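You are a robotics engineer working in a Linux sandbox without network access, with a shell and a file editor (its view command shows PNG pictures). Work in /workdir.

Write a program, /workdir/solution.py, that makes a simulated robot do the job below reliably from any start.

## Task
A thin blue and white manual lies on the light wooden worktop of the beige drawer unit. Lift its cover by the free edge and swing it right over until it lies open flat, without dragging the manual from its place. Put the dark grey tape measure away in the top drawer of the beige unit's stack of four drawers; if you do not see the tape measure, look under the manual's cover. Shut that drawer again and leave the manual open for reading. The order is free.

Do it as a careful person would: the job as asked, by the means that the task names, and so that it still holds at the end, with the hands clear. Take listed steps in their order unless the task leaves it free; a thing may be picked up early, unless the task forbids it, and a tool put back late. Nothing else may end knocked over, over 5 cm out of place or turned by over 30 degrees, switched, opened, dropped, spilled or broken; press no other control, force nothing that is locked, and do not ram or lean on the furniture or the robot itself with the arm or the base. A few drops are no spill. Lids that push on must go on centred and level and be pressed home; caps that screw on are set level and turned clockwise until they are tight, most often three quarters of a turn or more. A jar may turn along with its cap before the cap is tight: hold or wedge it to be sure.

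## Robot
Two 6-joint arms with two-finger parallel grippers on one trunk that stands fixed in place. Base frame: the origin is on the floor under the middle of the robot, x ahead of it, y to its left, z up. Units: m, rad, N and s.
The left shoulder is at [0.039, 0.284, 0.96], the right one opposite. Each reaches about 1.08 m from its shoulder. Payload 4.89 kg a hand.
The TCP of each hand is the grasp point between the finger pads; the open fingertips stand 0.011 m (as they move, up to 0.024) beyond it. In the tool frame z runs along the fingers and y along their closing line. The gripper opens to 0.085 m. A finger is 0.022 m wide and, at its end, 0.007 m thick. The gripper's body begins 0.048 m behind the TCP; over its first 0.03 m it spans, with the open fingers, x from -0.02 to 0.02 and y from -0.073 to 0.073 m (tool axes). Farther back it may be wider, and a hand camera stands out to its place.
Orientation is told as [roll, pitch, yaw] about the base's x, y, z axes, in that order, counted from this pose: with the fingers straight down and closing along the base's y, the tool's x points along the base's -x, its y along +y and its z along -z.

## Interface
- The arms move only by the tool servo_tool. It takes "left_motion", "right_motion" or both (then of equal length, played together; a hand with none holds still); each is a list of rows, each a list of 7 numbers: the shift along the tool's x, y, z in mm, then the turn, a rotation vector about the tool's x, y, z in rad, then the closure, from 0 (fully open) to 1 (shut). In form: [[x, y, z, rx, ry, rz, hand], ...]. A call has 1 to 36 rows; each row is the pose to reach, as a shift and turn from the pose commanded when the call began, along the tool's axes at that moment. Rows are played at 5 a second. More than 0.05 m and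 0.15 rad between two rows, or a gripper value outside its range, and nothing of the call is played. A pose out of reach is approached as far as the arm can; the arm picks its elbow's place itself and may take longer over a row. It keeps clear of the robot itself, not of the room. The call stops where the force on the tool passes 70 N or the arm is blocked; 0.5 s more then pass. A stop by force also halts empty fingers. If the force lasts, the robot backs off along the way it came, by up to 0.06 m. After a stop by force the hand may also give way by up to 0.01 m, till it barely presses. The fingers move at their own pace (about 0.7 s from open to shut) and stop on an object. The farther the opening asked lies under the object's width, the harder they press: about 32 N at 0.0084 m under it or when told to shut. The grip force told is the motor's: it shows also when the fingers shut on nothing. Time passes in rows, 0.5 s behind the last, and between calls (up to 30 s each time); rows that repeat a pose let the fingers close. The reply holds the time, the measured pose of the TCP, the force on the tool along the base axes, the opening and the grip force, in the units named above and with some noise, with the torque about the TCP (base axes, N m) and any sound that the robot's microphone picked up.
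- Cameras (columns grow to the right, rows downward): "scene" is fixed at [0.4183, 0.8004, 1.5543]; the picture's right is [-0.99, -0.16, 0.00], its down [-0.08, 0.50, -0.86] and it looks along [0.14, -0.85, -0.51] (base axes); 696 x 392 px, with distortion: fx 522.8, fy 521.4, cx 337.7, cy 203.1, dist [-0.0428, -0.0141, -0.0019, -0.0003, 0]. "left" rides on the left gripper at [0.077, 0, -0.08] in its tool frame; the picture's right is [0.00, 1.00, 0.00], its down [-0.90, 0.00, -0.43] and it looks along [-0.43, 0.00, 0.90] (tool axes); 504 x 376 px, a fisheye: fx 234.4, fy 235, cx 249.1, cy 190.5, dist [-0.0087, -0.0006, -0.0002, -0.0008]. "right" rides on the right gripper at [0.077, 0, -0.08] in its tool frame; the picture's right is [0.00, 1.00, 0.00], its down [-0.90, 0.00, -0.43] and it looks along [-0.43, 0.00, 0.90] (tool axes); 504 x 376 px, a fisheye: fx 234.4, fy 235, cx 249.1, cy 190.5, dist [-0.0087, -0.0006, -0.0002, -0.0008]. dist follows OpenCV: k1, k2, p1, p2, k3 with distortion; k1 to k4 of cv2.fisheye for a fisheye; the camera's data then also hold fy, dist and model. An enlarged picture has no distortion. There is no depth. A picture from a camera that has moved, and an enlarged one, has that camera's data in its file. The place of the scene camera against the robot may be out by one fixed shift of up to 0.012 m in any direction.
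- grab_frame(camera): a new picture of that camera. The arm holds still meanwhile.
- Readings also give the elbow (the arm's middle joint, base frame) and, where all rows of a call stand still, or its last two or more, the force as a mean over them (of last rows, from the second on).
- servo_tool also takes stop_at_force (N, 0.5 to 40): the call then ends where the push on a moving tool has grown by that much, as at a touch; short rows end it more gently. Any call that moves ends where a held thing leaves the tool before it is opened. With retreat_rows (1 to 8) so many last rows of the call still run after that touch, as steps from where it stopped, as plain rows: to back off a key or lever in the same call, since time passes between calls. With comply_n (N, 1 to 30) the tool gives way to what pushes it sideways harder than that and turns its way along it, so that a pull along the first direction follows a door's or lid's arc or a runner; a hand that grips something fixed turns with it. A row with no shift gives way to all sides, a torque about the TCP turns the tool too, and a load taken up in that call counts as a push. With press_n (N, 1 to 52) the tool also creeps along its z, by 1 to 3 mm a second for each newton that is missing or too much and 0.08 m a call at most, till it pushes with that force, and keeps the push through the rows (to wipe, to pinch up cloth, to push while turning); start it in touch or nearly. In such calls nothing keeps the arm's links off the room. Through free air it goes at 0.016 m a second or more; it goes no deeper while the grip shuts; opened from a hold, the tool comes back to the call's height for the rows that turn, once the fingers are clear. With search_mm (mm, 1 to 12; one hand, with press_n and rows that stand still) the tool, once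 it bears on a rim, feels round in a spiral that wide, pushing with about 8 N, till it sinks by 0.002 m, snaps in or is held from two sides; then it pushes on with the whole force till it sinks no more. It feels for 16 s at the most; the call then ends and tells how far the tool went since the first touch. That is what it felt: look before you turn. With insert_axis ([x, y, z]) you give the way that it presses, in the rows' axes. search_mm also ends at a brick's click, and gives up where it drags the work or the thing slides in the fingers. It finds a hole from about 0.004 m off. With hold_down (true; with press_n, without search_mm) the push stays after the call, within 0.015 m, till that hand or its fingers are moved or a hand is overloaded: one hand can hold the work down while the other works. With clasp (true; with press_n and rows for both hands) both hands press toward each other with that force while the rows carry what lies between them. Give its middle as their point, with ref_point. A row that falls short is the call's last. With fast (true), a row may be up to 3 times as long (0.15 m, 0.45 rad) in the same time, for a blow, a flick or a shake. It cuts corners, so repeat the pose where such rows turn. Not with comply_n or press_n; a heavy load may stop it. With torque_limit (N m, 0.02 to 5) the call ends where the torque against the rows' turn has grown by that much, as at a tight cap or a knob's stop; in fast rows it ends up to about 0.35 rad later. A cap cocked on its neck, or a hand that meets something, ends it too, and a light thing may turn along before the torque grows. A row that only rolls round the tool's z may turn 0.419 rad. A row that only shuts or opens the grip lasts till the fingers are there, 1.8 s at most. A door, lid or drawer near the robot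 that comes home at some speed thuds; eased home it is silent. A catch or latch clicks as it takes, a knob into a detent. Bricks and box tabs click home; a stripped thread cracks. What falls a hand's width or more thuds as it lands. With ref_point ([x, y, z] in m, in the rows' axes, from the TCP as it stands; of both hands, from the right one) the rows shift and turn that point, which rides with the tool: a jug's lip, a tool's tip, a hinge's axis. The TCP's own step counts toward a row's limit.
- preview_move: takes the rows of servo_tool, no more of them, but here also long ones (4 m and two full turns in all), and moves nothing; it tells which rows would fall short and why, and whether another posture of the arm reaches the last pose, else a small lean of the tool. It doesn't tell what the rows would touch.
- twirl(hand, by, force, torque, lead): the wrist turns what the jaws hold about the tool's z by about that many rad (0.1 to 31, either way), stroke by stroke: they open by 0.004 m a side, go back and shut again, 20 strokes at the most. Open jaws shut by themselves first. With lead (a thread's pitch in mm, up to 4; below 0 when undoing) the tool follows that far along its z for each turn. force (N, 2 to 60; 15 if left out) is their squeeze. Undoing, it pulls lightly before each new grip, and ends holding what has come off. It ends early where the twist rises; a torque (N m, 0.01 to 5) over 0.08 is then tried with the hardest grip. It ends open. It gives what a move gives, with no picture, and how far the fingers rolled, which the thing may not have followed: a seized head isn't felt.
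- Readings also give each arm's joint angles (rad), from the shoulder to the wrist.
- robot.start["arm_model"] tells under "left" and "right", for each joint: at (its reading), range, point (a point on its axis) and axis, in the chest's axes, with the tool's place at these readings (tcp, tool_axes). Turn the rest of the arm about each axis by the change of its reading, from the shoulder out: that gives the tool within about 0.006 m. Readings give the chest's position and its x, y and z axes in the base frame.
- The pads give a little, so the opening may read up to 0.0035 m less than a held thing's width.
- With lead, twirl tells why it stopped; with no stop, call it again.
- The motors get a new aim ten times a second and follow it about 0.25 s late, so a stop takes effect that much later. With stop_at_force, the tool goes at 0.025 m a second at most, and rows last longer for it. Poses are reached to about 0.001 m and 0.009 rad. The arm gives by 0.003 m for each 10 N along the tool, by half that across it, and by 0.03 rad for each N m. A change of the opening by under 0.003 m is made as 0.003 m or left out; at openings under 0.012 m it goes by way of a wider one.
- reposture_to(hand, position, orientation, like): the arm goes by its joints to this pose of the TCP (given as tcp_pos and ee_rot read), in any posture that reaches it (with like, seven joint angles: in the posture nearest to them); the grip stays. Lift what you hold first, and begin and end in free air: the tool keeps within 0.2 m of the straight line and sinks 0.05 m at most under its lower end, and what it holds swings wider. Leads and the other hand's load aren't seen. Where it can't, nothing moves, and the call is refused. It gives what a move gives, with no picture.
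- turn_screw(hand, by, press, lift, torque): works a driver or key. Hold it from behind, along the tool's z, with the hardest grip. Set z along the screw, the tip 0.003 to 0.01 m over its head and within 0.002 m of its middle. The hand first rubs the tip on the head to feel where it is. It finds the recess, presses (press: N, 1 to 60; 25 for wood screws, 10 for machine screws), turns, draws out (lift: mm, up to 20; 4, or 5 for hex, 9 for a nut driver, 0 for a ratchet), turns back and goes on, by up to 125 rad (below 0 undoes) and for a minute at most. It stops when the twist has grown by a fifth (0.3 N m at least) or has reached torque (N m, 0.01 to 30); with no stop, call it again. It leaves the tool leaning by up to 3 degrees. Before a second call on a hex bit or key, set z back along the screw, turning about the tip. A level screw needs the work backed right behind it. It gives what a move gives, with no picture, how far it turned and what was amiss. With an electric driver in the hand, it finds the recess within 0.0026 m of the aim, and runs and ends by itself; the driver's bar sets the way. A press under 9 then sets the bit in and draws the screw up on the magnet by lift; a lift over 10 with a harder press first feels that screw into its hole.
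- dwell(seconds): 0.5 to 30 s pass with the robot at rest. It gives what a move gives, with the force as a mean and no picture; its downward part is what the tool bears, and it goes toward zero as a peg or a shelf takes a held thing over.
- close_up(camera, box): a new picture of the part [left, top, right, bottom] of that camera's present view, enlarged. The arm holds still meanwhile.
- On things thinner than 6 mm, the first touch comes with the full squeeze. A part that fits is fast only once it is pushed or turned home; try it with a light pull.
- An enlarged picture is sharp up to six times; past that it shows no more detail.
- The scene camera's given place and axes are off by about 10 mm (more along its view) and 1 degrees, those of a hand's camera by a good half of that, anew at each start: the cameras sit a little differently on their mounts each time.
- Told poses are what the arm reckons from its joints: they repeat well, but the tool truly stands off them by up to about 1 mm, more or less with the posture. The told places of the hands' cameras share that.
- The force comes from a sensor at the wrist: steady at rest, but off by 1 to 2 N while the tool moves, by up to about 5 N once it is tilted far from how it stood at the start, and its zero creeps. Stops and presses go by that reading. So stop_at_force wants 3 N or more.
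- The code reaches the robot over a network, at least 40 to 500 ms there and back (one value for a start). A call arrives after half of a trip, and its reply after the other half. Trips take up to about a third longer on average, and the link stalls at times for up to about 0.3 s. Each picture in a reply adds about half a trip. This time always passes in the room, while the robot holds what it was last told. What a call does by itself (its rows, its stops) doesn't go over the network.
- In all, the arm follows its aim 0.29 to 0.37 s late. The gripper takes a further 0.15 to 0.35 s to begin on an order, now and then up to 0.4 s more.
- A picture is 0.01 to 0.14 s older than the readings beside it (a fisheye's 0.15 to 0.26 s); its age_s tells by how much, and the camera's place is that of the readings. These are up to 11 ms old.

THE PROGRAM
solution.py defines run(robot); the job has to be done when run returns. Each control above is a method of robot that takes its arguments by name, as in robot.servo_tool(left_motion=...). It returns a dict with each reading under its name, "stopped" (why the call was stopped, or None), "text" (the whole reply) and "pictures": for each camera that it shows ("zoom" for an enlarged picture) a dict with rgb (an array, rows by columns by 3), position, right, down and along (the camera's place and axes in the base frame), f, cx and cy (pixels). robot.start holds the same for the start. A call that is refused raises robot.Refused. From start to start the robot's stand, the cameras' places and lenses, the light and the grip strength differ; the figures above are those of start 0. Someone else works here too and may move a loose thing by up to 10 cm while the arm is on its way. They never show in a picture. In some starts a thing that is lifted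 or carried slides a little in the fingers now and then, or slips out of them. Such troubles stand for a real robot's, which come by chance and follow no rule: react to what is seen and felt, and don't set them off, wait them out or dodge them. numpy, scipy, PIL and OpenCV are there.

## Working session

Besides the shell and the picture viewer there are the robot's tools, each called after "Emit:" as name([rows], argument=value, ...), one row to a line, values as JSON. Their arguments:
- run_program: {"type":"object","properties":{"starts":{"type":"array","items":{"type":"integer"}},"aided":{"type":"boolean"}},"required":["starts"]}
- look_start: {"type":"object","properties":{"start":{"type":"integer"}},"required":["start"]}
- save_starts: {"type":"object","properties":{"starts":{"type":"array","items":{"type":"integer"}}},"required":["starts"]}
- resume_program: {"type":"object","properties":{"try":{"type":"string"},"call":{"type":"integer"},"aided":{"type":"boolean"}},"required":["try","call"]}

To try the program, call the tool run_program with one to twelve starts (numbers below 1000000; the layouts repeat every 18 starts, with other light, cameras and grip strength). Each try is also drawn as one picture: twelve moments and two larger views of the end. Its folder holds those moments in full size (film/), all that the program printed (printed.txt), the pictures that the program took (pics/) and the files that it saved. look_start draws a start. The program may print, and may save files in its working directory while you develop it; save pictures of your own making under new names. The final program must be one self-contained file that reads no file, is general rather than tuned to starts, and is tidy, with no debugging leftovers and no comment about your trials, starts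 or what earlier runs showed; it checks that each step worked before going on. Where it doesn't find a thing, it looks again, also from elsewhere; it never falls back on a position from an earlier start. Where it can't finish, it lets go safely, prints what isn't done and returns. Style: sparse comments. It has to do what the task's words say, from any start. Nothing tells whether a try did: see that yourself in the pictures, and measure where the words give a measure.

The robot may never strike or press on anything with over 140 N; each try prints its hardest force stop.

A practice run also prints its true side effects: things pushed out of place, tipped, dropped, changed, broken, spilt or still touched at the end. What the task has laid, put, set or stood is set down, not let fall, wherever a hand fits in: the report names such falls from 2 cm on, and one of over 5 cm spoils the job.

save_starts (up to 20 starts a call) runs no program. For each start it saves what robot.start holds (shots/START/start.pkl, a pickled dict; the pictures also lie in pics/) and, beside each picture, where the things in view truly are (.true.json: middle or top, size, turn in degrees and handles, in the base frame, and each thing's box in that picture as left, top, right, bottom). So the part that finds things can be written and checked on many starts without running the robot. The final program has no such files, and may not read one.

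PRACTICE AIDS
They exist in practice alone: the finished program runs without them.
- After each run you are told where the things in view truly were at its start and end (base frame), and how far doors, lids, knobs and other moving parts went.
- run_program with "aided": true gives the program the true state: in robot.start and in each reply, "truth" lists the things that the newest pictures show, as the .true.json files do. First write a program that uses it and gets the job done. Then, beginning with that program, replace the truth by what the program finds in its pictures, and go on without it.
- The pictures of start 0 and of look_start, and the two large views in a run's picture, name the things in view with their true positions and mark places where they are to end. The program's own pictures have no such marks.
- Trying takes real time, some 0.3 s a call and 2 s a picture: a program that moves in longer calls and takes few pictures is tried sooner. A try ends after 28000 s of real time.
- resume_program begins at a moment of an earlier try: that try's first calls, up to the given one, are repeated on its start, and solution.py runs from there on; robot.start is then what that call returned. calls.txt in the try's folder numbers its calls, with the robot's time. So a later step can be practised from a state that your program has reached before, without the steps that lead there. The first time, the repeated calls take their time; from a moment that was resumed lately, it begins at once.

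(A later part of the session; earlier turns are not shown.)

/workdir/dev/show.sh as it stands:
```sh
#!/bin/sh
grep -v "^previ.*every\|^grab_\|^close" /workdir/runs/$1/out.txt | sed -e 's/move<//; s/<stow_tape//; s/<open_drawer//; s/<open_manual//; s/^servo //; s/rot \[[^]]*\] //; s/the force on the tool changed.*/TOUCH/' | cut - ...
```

```bash
cd /workdir; ls; ls src dev; wc -l src/*; cat src/e_job.py
```

```text
__pycache__
dev
pics
runs
shots
solution.py
src
start0
view
dev:
aided.py
base.py
build.sh
cam.py
data.py
fault.py
fbuild.sh
kin.py
logs.py
mont.py
pp.py
show.sh
stress.py
summ.py
t1.py
t2.py
wrap.py

src:
a_geometry.py
b_manual.py
c_things.py
d_arm.py
e_job.py
  139 src/a_geometry.py
  143 src/b_manual.py
  134 src/c_things.py
  119 src/d_arm.py
  382 src/e_job.py
  917 total


class Job:
    """The left hand works the manual and the tape measure, the right hand the drawer."""

    OVERLOOK = rot("y", -15) @ DOWN
    LEFT_LOOKOUTS = ([0.52, 0.22, 1.2], [0.56, 0.05, 1.22], [0.56, 0.40, 1.22], [0.66, 0.16, 1.16])
    RIGHT_LOOKOUTS = ([0.44, -0.18, 0.9], [0.46, -0.06, 0.92], [0.44, -0.32, 0.88])
    FLIPPED_JOINTS = [-0.06, -0.4, 0.0, 2.23, 0.26, -0.55, -1.57]
    ROUND_BAR, NEAR_BAR, ROUND_TAPE = 0.64, 0.74, 0.05
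    TAPE_GRIP_HEIGHT = 0.026
    OFF_CATCH, LEAST_OPENING, OPENING = 0.04, 0.26, 0.28

    def __init__(self, robot):
        self.left, self.right = Arm(robot, "left"), Arm(robot, "right")
        self.manual = self.survey = self.front = self.axes = self.into = self.bar = self.shut_at = None
        self.opening = 0.0
        self.drawer_moved = False

    # The manual

    def open_manual(self):
        for _ in range(5):
            self.find_manual()
            if not self.pinch_cover():
                continue
            if not self.swing_cover():
                self.tip_cover()
            if self.lies_open():
                return
        raise Failure("the cover does not lie open")

    def find_manual(self):
        for survey in self.left.look_from(self.LEFT_LOOKOUTS * 2, self.OVERLOOK):
            for box in blue_patches(survey)[:3]:
                view = self.left.zoom(survey, box, 0)
                manual = spot_manual(view)
                if manual:
                    if self.measure_manual(fit_manual([view], manual)[0]):
                        self.survey = View(survey.picture, self.left.mount)
                        return
                    break
        raise Failure("the manual is not to be seen")

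    def measure_manual(self, manual):
        """Fit the manual in three views from different sides, which also calibrates the left camera."""
        views = []
        for offset, turn in (([-0.12, -0.08, 0.16], rot("x", 15) @ rot("y", -20)),
                             ([-0.11, 0.0, 0.17], rot("z", -40) @ rot("y", -15)),
                             ([-0.10, 0.08, 0.14], rot("x", -40) @ rot("y", -25))):
            for view in self.left.look_from([manual.cover().mean(0) + offset], turn @ DOWN):
                views.append(self.left.zoom(view, view.project(manual.corners()), 20))
        if len(views) < 2:
            return False
        manual, mount, agreement = fit_manual(views, manual, True, (30, 20, 12, 8, 5, 4, 3))
        if agreement < 0.7:
            return False
        self.manual, self.left.mount = manual, mount
        return True

    def on_cover(self, angle, radius=PAGE_WIDTH - 0.002):
        """The hand's pose for a pinch on the free edge, with the cover at this angle."""
        manual = self.manual
        position = manual.hinge - 0.05 * manual.along + radius * manual.outward(angle) + 0.001 * Z
        return position, manual.axes @ rot("x", angle - 90) @ rot("y", -30) @ DOWN

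    def pinch_cover(self):
        arm, angle = self.left, self.manual.angle
        if angle < 15:
            raise Failure("there is no room for a finger under the cover")
        ready, rotation = self.on_cover(angle, PAGE_WIDTH + 0.052)
        ready = ready - 0.03 * self.manual.along
        arm.travel((ready, rotation, 0.5))
        if lies_in_place(arm.look(), self.manual):
            if arm.move(self.on_cover(angle), step=0.015, stop_at_force=6):
                arm.move(*[(arm.aim, rotation, closure) for closure in (0.6, 0.7, 0.8, 0.9, 1, 1, 1)])
                if arm.holds(0.003, 0.0023):
                    return True
            arm.grip(0.5)
        arm.travel((ready, rotation), (ready + 0.12 * Z, rotation))
        return False

    def swing_cover(self):
        """Swing the cover past upright, then let it down on one open finger."""
        arm, manual = self.left, self.manual
        if not arm.move(*[self.on_cover(angle) for angle in np.linspace(manual.angle, 120, 24)]):
            return False
        arm.grip(0.8)
        rotation = arm.attitude

        def lowered(angle, closure=0.0):
            aside = rotation[:, 1] * (1 - closure) * FULL_OPENING / 2
            return self.on_cover(angle, PAGE_WIDTH - 0.005)[0] + aside, rotation, closure

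        if not arm.move(*[lowered(120, closure) for closure in np.linspace(0.7, 0, 8)],
                        *[lowered(angle) for angle in np.linspace(120, 173, 16)]):
            return False
        arm.shift(-0.025 * manual.across, step=0.004)
        arm.travel((arm.aim + 0.1 * Z - 0.03 * manual.along, rotation))
        return True

    def tip_cover(self):
        """A cover that gets away near upright may stay standing, so sweep it over with the shut fingers."""
        arm = self.left
        arm.grip(0.8)
        arm.back_off()
        arm.travel((*self.on_cover(55, PAGE_WIDTH + 0.07), 1))
        arm.move(*[self.on_cover(angle, PAGE_WIDTH - 0.005) for angle in np.linspace(55, 130, 20)], step=0.02)
        arm.back_off()

    def lies_open(self):
        manual = Manual([*self.manual.pose[:4], 178])
        for wide in self.left.look_from(manual.hinge + [[-0.06, 0.03, 0.2], [-0.12, -0.04, 0.22]], self.OVERLOOK):
            view = self.left.zoom(wide, wide.project(manual.corners()), 25)
            seen, _, agreement = fit_manual([view], manual, reaches=(24, 16, 10, 6, 4, 3))
            if agreement > 0.55 and seen.angle > 171 and seen.likeness(view) > 0.7:
                return True
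        return False

    def leave_manual(self):
        if self.manual:
            still_open = self.lies_open()
            self.left.travel((self.LEFT_LOOKOUTS[0], self.OVERLOOK))
            if not still_open:
                raise Failure("the manual is not seen lying open")

    # The drawer

    def open_drawer(self):
        self.find_front()
        self.flip_wrist()
        brace = 0.007
        for view in self.right.look_from(self.RIGHT_LOOKOUTS * 2, self.facing_drawer(0, 25)):
            handle = stack_top_handle(view, self.front, self.axes)
            if handle is None:
                continue
            stand = handle - 0.16 * self.into + 0.015 * Z
            if self.measure_bar(handle, stand) and self.take_handle():
                if self.pull_off_catch(brace) and self.pull_drawer():
                    return
                self.shut_drawer()
                brace = min(brace + 0.005, 0.017)
            self.right.travel((stand, self.facing_drawer(180)), (stand, self.facing_drawer(90)))
        raise Failure("the top drawer of the stack was not found or did not come open")

    def find_front(self):
        for view in chain([self.survey], self.left.look_from(self.LEFT_LOOKOUTS, self.OVERLOOK)):
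            unit = worktop_front(view, self.manual)
            if unit:
                self.front, self.axes = unit
                self.into = self.axes[:, 0]
                return
        raise Failure("the front of the unit is not to be seen")

    def flip_wrist(self):
        """Change to the posture in which the level right hand can come close to the trunk."""
        for rise in (0.0, 0.05, 0.1):
            self.right.travel(([0.36, -0.12, 1.12 + rise], rot("x", 50) @ DOWN))
            if self.right.reposture([0.42, -0.1, 1.15 + rise], rot("z", 55) @ tool_frame(X, Y), self.FLIPPED_JOINTS):
                return
        raise Failure("the right arm finds no way to the drawer")

    def facing_drawer(self, roll=180, tilt=0):
        """The hand's rotation toward the drawer; at a roll of 0 or 180 the fingers close vertically."""
        return self.axes @ rot("y", tilt) @ rot("x", roll) @ tool_frame(X, Y)

    def measure_bar(self, handle, stand):
        """Place the handle's upper bar by two views half a turn apart, in which the camera's mount error cancels."""
        middles = []
        for rolls in ([0], [90, 180]):
            self.right.travel(*[(stand, self.facing_drawer(roll), 0) for roll in rolls])
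            view = self.right.look_at(handle_corners(handle, self.axes), 40)
            middles.append(measure_handle(view, handle, self.axes))
        if any(middle is None for middle in middles) or np.linalg.norm(middles[0] - middles[1]) > 0.05:
            return False
        self.bar = np.mean(middles, 0) + (HANDLE_HEIGHT - HANDLE_BAR) / 2 * Z
        return True

    def take_handle(self):
        """Feel for the drawer's front, then for the end of the handle's recess, and pinch the bar there."""
        arm = self.right
        arm.travel((self.bar - 0.075 * self.into, self.facing_drawer(), self.ROUND_BAR))
        if not arm.touch(0.08 * self.into, 5):
            return False
        self.shut_at = arm.position
        arm.shift(-0.0015 * self.into)
        arm.grip(self.NEAR_BAR)
        if arm.touch(-0.045 * self.axes[:, 1], 5) and self.grip_bar():
            return True
        arm.grip(self.ROUND_BAR)
        return False

    def grip_bar(self):
        self.right.grip(1)
        return self.right.holds(HANDLE_BAR, 0.004)

    def gap(self):
        """How far the hand at the bar stands from its place at the shut drawer."""
        return (self.shut_at - self.right.position) @ self.into

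    def pull_off_catch(self, brace):
        """The catch may be stronger than the pinch: a finger braced on the end of the recess adds friction."""
        arm, aside = self.right, -brace * self.axes[:, 1]
        self.drawer_moved = True
        if not all(arm.shift(shift, step=0.0015) for shift in (aside, -self.OFF_CATCH * self.into, -aside)):
            return False
        if not arm.holds(HANDLE_BAR, 0.004):
            return False
        arm.grip(self.NEAR_BAR)
        return arm.move((self.shut_at - self.gap() * self.into, self.facing_drawer()), step=0.01)

    def pull_drawer(self):
        """Pull in short stretches that give way sideways; near the trunk the hand has to tilt."""
        arm, into = self.right, self.into
        self.opening, tilt, at_rest = self.OFF_CATCH, 0, arm.force
        held = self.grip_bar()
        while held and self.opening < self.OPENING - 0.005:
            stretch = min(0.05, self.OPENING - self.opening)
            push = arm.force - at_rest
            shift = -stretch * into + 0.0001 * (push - into * (push @ into))
            if arm.can_reach((arm.aim + shift - 0.01 * into, arm.attitude)):
                held = arm.shift(shift, step=0.01) and arm.holds(HANDLE_BAR, 0.004)
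                self.opening += stretch
            elif self.opening > self.LEAST_OPENING or tilt > 15:
                break
            else:
                tilt = 20 if tilt else 13
                self.tilt_at_bar(tilt)
                at_rest = arm.force
                held = self.grip_bar()
        arm.grip(self.ROUND_BAR)
        return held and self.opening > self.LEAST_OPENING

    def tilt_at_bar(self, tilt):
        """Open the hand and tilt it about its fingertips."""
        arm, rotation = self.right, self.facing_drawer(tilt=tilt)
        arm.grip(self.ROUND_BAR)
        tips = arm.aim + 0.016 * arm.attitude[:, 2] - 0.003 * self.into
        arm.travel((tips - 0.016 * rotation[:, 2], rotation))

    def shut_drawer(self):
        """Push the drawer in, and hold its bar for the last part, where the catch would slam it."""
        if not self.drawer_moved:
            return
        arm, into, level = self.right, self.into, self.facing_drawer()
        arm.grip(self.ROUND_BAR)
        if self.gap() > 0.12:
            arm.shift(0.015 * into, step=0.004)
            arm.shift((self.gap() - 0.1) * into, step=0.01)
        self.tilt_at_bar(0)
        arm.move((self.shut_at - self.gap() * into, level), step=0.005)
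        if self.gap() > self.OFF_CATCH and self.grip_bar():
            if arm.move((self.shut_at - self.OFF_CATCH * into, level), step=0.008):
                arm.move((self.shut_at - 0.001 * into, level), step=0.0012)
        arm.grip(self.ROUND_BAR)
        for force in (15, 30, 40):
            if arm.touch((self.gap() + 0.02) * into, force, step=0.002) and self.gap() < 0.001:
                break
        self.drawer_moved = self.gap() > 0.003
        arm.travel((arm.aim - 0.12 * into, arm.attitude))
        if self.drawer_moved:
            raise Failure("the drawer does not go home")

    # The tape measure

    def stow_tape(self):
        if self.manual is None:
            raise Failure("the worktop is not known")
        if self.find_tape() is None:
            raise Failure("the tape measure is not to be seen")
        self.open_drawer()
        spot = self.find_spot()
        for _ in range(8):
            tape = self.find_tape()
            if tape is not None and self.pick_tape(tape):
                self.set_in_drawer(spot)
            self.let_go()
            over_drawer = (self.left.position - self.front) @ self.into < 0.05
            if (over_drawer or tape is None) and self.tape_in_drawer():
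                return
            if tape is None:
                break
        raise Failure("the tape measure is not seen in the drawer")

    def find_tape(self):
        level = self.manual.hinge[2]
        offsets = [[-0.06, 0.04, 0.2], [-0.18, -0.12, 0.22], [-0.16, 0.2, 0.22], [-0.22, -0.28, 0.2]]
        for view in self.left.look_from(self.manual.hinge + offsets, self.OVERLOOK):
            for guess in spot_tape(view, level)[:3]:
                zoomed = self.left.zoom(view, view.project(guess + box_corners([0.12, 0.12, 0.04])))
                tape = measure_tape(zoomed, guess, level)
                if tape is not None:
                    return tape
        return None

    def pick_tape(self, tape):
        """Hover until the tape measure is seen right under the hand, then take it by two sides and lift it."""
        arm, level = self.left, self.manual.hinge[2]
        height = (level + self.TAPE_GRIP_HEIGHT) * Z
        for _ in range(3):
            rotation = rot("z", wrap(tape[2] + 20, 90) - 20) @ rot("y", -20) @ DOWN
            views = arm.look_from([tape * [1, 1, 0] + height - 0.065 * rotation[:, 2]], rotation)
            seen = next((measure_tape(view, guess, level) for view in views for guess in spot_tape(view, level)), None)
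            if seen is None:
                return False
            if np.linalg.norm(seen[:2] - tape[:2]) < 0.006 and abs(wrap(seen[2] - tape[2], 90)) < 6:
                if not arm.move((seen * [1, 1, 0] + height, rotation), step=0.02, stop_at_force=6):
                    return False
                arm.grip(1)
                return self.holds_tape() and arm.shift(0.04 * Z, step=0.01) and self.holds_tape()
            tape = seen
        return False

    def holds_tape(self):
        return self.left.holds(TAPE_SIZE[:2].mean(), 0.016)

    def drawer_floor(self):
        """The point of the open drawer's floor level that lies under the handle."""
        depth = (self.shut_at - self.bar) @ self.into + 0.014 - self.opening
        return self.bar + depth * self.into - FLOOR_BELOW_BAR * Z

    def views_into_drawer(self):
        floor = self.drawer_floor()
        corners = floor + (box_corners([0.24, DRAWER_WIDTH, 0]) + 0.15 * X) @ self.axes.T
        places = floor + np.array([[0.18, -0.05, 0.31], [0.18, 0.05, 0.31], [0.1, 0.0, 0.31]]) @ self.axes.T
        for view in self.left.look_from(places, DOWN):
            yield self.left.zoom(view, view.project(corners))

    def find_spot(self):
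        """A bare place that leaves the hand and its camera room from the drawer's walls and the worktop."""
        depths, reach = (0.168, self.opening - 0.085), DRAWER_WIDTH / 2 - 0.095
        for view in self.views_into_drawer():
            spot = clearest_spot(view, self.drawer_floor(), self.axes, depths, (-reach, reach))
            if spot is not None:
                return spot
        raise Failure("no bare place is seen in the drawer")

    def set_in_drawer(self, spot):
        """Carry low over the worktop and the open drawer, never over the room's floor, and lower to a touch."""
        arm = self.left
        rotation, height = self.axes @ rot("y", -20) @ DOWN, arm.aim[2] * Z
        brink = self.bar + self.axes @ [0.01, 0.03, 0]
        way = (brink * [1, 1, 0] + height, spot * [1, 1, 0] + height, spot + (self.TAPE_GRIP_HEIGHT + 0.05) * Z)
        if arm.move(*[(place, rotation) for place in way], step=0.025) and arm.touch(-0.075 * Z, 4):
            arm.grip(self.ROUND_TAPE)

    def tape_in_drawer(self):
        floor = self.drawer_floor()
        for view in self.views_into_drawer():
            for place in spot_tape(view, floor[2]):
                depth, across, _ = (place - floor) @ self.axes
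                if 0.03 < depth < 0.4 and abs(across) < DRAWER_WIDTH / 2:
                    return True
        return False

    def let_go(self):
        """Release the handle, set down what the left hand still holds, and lift that hand clear."""
        arm = self.left
        if self.right.closure == 1:
            self.right.grip(self.ROUND_BAR)
        if arm.closure == 1:
            arm.grip(1)
            if arm.width > 0.02:
                arm.touch(-0.25 * Z, 4)
            arm.grip(self.ROUND_TAPE)
        if self.manual and arm.aim[2] < self.manual.worktop + 0.12:
            arm.shift((self.manual.worktop + 0.13 - arm.aim[2]) * Z)


def run(robot):
    job = Job(robot)
    steps = (("opening the manual", job.open_manual),
             ("putting the tape measure away", job.stow_tape),
             ("leaving the manual open", job.leave_manual),
             ("shutting the drawer", job.shut_drawer))
    for name, step in steps:
        try:
            step()
        except Exception as reason:
            print(f"Not done: {name}: {reason}")
            with suppress(robot.Refused):
                job.let_go()
```

```bash
cd /workdir; cat src/d_arm.py; dev/show.sh 020_start50 | tail -40
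```

```text
class Arm:
    """One arm with its gripper and camera. A waypoint is (position, rotation) or (position, rotation, closure)."""

    def __init__(self, robot, side):
        self.robot, self.side = robot, side
        self.mount = np.zeros(6)
        self.read(robot.start)
        self.aim, self.attitude = self.position, self.rotation
        self.closure = max(0.0, 1 - self.width / FULL_OPENING)
        self.stopped = None

    def read(self, reply):
        self.position = np.array(reply[f"{self.side}_tcp_pos"])
        self.rotation = Rotation.from_euler("xyz", reply[f"{self.side}_ee_rot"]).as_matrix() @ DOWN
        self.force = np.array(reply[f"{self.side}_force"])
        self.width = reply[f"{self.side}_gripper_width"]

    def poses(self, waypoints, step):
        position, rotation, closure = self.aim, self.attitude, self.closure
        poses = []
        for goal, turned, *grip in waypoints:
            closure = grip[0] if grip else closure
            shift, turn = goal - position, Rotation.from_matrix(rotation.T @ turned).as_rotvec()
            count = max(1, int(np.ceil(max(np.linalg.norm(shift) / step, np.linalg.norm(turn) / 0.12))))
            poses += [(position + share * shift, rotation @ Rotation.from_rotvec(share * turn).as_matrix(), closure)
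                      for share in np.arange(1, count + 1) / count]
            position, rotation = position + shift, turned
        return poses

    def motion(self, poses):
        rows = [[*(1000 * (position - self.aim) @ self.attitude),
                 *Rotation.from_matrix(self.attitude.T @ rotation).as_rotvec(), closure]
                for position, rotation, closure in poses]
        return {f"{self.side}_motion": np.array(rows, float).tolist()}

    def can_reach(self, *waypoints):
        reply = self.robot.preview_move(**self.motion(self.poses(waypoints, 0.045)[-36:]))
        return "fall short" not in reply["text"]

    def move(self, *waypoints, step=0.04, **options):
        """Go through the waypoints. Gives True if the last was reached; else `stopped` tells why not."""
        poses = self.poses(waypoints, step)
        for first in range(0, len(poses), 36):
            part = poses[first:first + 36]
            reply = self.robot.servo_tool(**self.motion(part), **options)
            self.read(reply)
            self.aim, self.attitude, self.closure = part[-1]
            self.stopped = reply["stopped"]
            lag = Rotation.from_matrix(self.attitude.T @ self.rotation).magnitude()
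            give = 0.006 + 0.0005 * np.linalg.norm(self.force)
            if not self.stopped and (np.linalg.norm(self.position - self.aim) > give or lag > 0.12):
                self.stopped = "out of reach"
            if self.stopped:
                self.aim, self.attitude = self.position, self.rotation
                return False
        return True

    def shift(self, vector, step=0.04):
        return self.move((self.aim + vector, self.attitude), step=step)

    def travel(self, *waypoints):
        """Go through free air, where the pose that is read also corrects the pose believed to be commanded."""
        if not self.move(*waypoints):
            raise Failure(f"the {self.side} arm was stopped: {self.stopped}")
        lag = Rotation.from_matrix(self.attitude.T @ self.rotation).as_rotvec()
        self.aim = (self.aim + self.position) / 2
        self.attitude = self.attitude @ Rotation.from_rotvec(lag / 2).as_matrix()

    def back_off(self):
        clear = self.aim - 0.05 * self.attitude[:, 2]
        self.travel((clear, self.attitude), (clear + 0.05 * Z, self.attitude))

    def touch(self, shift, force, step=0.02):
        """Go straight by `shift` until something pushes back with `force`. Gives True at a touch."""
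        start, attitude = self.aim, self.attitude
        if self.move((start + shift, attitude), step=step, stop_at_force=force) or "as was asked" not in self.stopped:
            return False
        self.aim = start + shift * ((self.position - start) @ shift) / (shift @ shift)
        self.attitude = attitude
        return True

    def grip(self, closure):
        self.move(*[(self.aim, self.attitude, closure)] * 3)

    def holds(self, width, tolerance):
        return self.closure == 1 and abs(self.width - width) < tolerance

    def reposture(self, position, rotation, joints):
        orientation = Rotation.from_matrix(rotation @ DOWN).as_euler("xyz").tolist()
        try:
            reply = self.robot.reposture_to(hand=self.side, position=position, orientation=orientation, like=joints)
        except self.robot.Refused:
            return False
        self.read(reply)
        self.aim, self.attitude = self.position, self.rotation
        return np.linalg.norm(self.position - position) < 0.01

    def look(self):
        return View(self.robot.grab_frame(camera=self.side)["pictures"][self.side], self.mount)

    def look_from(self, places, rotation):
        """Go in turn to each of the places that is in reach, and give its view."""
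        for place in places:
            if self.can_reach((place, rotation)):
                self.travel((place, rotation, 0))
                yield self.look()

    def zoom(self, view, pixels, margin=12):
        """An enlarged picture of the part of the present view that holds these pixels."""
        low = np.clip(pixels.min(0) - margin, 0, view.size - 40)
        high = np.clip(pixels.max(0) + margin, low + 39, view.size - 1)
        reply = self.robot.close_up(camera=self.side, box=[int(value) for value in (*low, *high)])
        return View(reply["pictures"]["zoom"], self.mount)

    def look_at(self, points, margin=12):
        view = self.look()
        return self.zoom(view, view.project(points), margin)
left travel<look_from<find_manual t 1.6 [0.5199, 0.2204, 1.2005] F [0.0, 1.1, 0.3] w 0.0852   
   = spot_manual [ 0.9433  0.0814  0.8891 -0.0919 32.5943]
   = fit_manual [ 0.9319  0.0834  0.8972 -0.3494 33.0855] [0. 0. 0. 0. 0. 0.] 0.86875
left travel<look_from<measure_manual<find_manual t 5.2 [0.8126, 0.0647, 1.0992] F [0.9, 0.6, 0.8] w 0.0852   
left travel<look_from<measure_manual<find_manual t 8.3 [0.8224, 0.1447, 1.1088] F [-0.7, 0.5, 1.4] w 0.0852   
left travel<look_from<measure_manual<find_manual t 11.9 [0.8325, 0.2255, 1.0792] F [-1.8, 3.9, 2.0] w 0.0852   
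   = fit_manual [ 0.9282  0.0751  0.8836  0.0338 32.6386] [-0.0086 -0.0088  0.0069  0.0055 -0.0013 -0.0065] 0.84375
left travel<pinch_cover<pinch t 15.1 [0.8483, 0.2435, 0.9922] F [-2.9, 4.5, 2.3] w 0.0424   
   = lies_in_place True
left pinch_cover<pinch t 18.8 [0.8784, 0.1982, 0.9635] F [-2.4, 4.1, 2.9] w 0.0424   
left pinch_cover<pinch t 22.2 [0.8784, 0.1984, 0.9634] F [-2.9, 4.3, 3.0] w 0.0019   
left swing_cover t 29.5 [0.8684, 0.1587, 1.0246] F [-0.3, 3.7, 1.9] w 0.0019 FAULT the held thing left the tool  
left grip<tip_cover t 31.1 [0.8684, 0.1587, 1.0246] F [-0.2, 3.5, 1.8] w 0.0168   
left travel<back_off<tip_cover t 32.8 [0.8431, 0.181, 1.1126] F [-0.7, 3.6, 2.0] w 0.0168   
left travel<tip_cover t 34.6 [0.8779, 0.2, 1.0631] F [-1.9, 3.5, 2.5] w 0.0   
left tip_cover t 40.2 [0.8781, -0.0172, 0.9941] F [1.8, -0.1, 1.5] w 0.0   
left travel<back_off<tip_cover t 41.8 [0.8522, -0.0437, 1.0274] F [2.6, -0.6, 0.6] w 0.0   
left grip<let_go t 43.2 [0.8522, -0.0436, 1.0274] F [2.3, -0.4, 0.6] w 0.0   
left grip<let_go t 45.7 [0.8522, -0.0436, 1.0274] F [2.4, -0.7, 0.5] w 0.0808   
left travel<look_from<find_tape t 48.3 [0.8678, 0.1158, 1.0838] F [0.4, 0.8, 1.3] w 0.0852   
   = spot_tape []
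left travel<look_from<find_tape t 50.8 [0.7477, -0.0445, 1.1026] F [0.3, 0.6, 0.5] w 0.0852   
   = spot_tape []
left travel<look_from<find_tape t 54.0 [0.7687, 0.2756, 1.1038] F [0.6, 0.8, 0.7] w 0.0852   
   = spot_tape []
left travel<look_from<find_tape t 58.0 [0.7058, -0.2043, 1.0812] F [0.5, 1.3, 0.7] w 0.0852   
   = spot_tape []
left travel<look_from<lies_open<leave_manual t 61.2 [0.8684, 0.1047, 1.0839] F [-0.1, 0.7, 0.3] w 0.0852   
   = fit_manual [  0.9182   0.0749   0.9294  -0.245  223.3001] [-0.0086 -0.0088  0.0069  0.0055 -0.0013 -0.0065] 0.3229166666666667
left travel<look_from<lies_open<leave_manual t 63.6 [0.8082, 0.0343, 1.1036] F [-0.1, 1.6, 0.6] w 0.0852   
   = fit_manual [  0.9137   0.0501   0.9194   0.234  178.    ] [-0.0086 -0.0088  0.0069  0.0055 -0.0013 -0.0065] 0.23958333333333334
left travel<leave_manual t 67.0 [0.521, 0.2202, 1.2007] F [0.8, 0.8, 0.7] w 0.0852   
```

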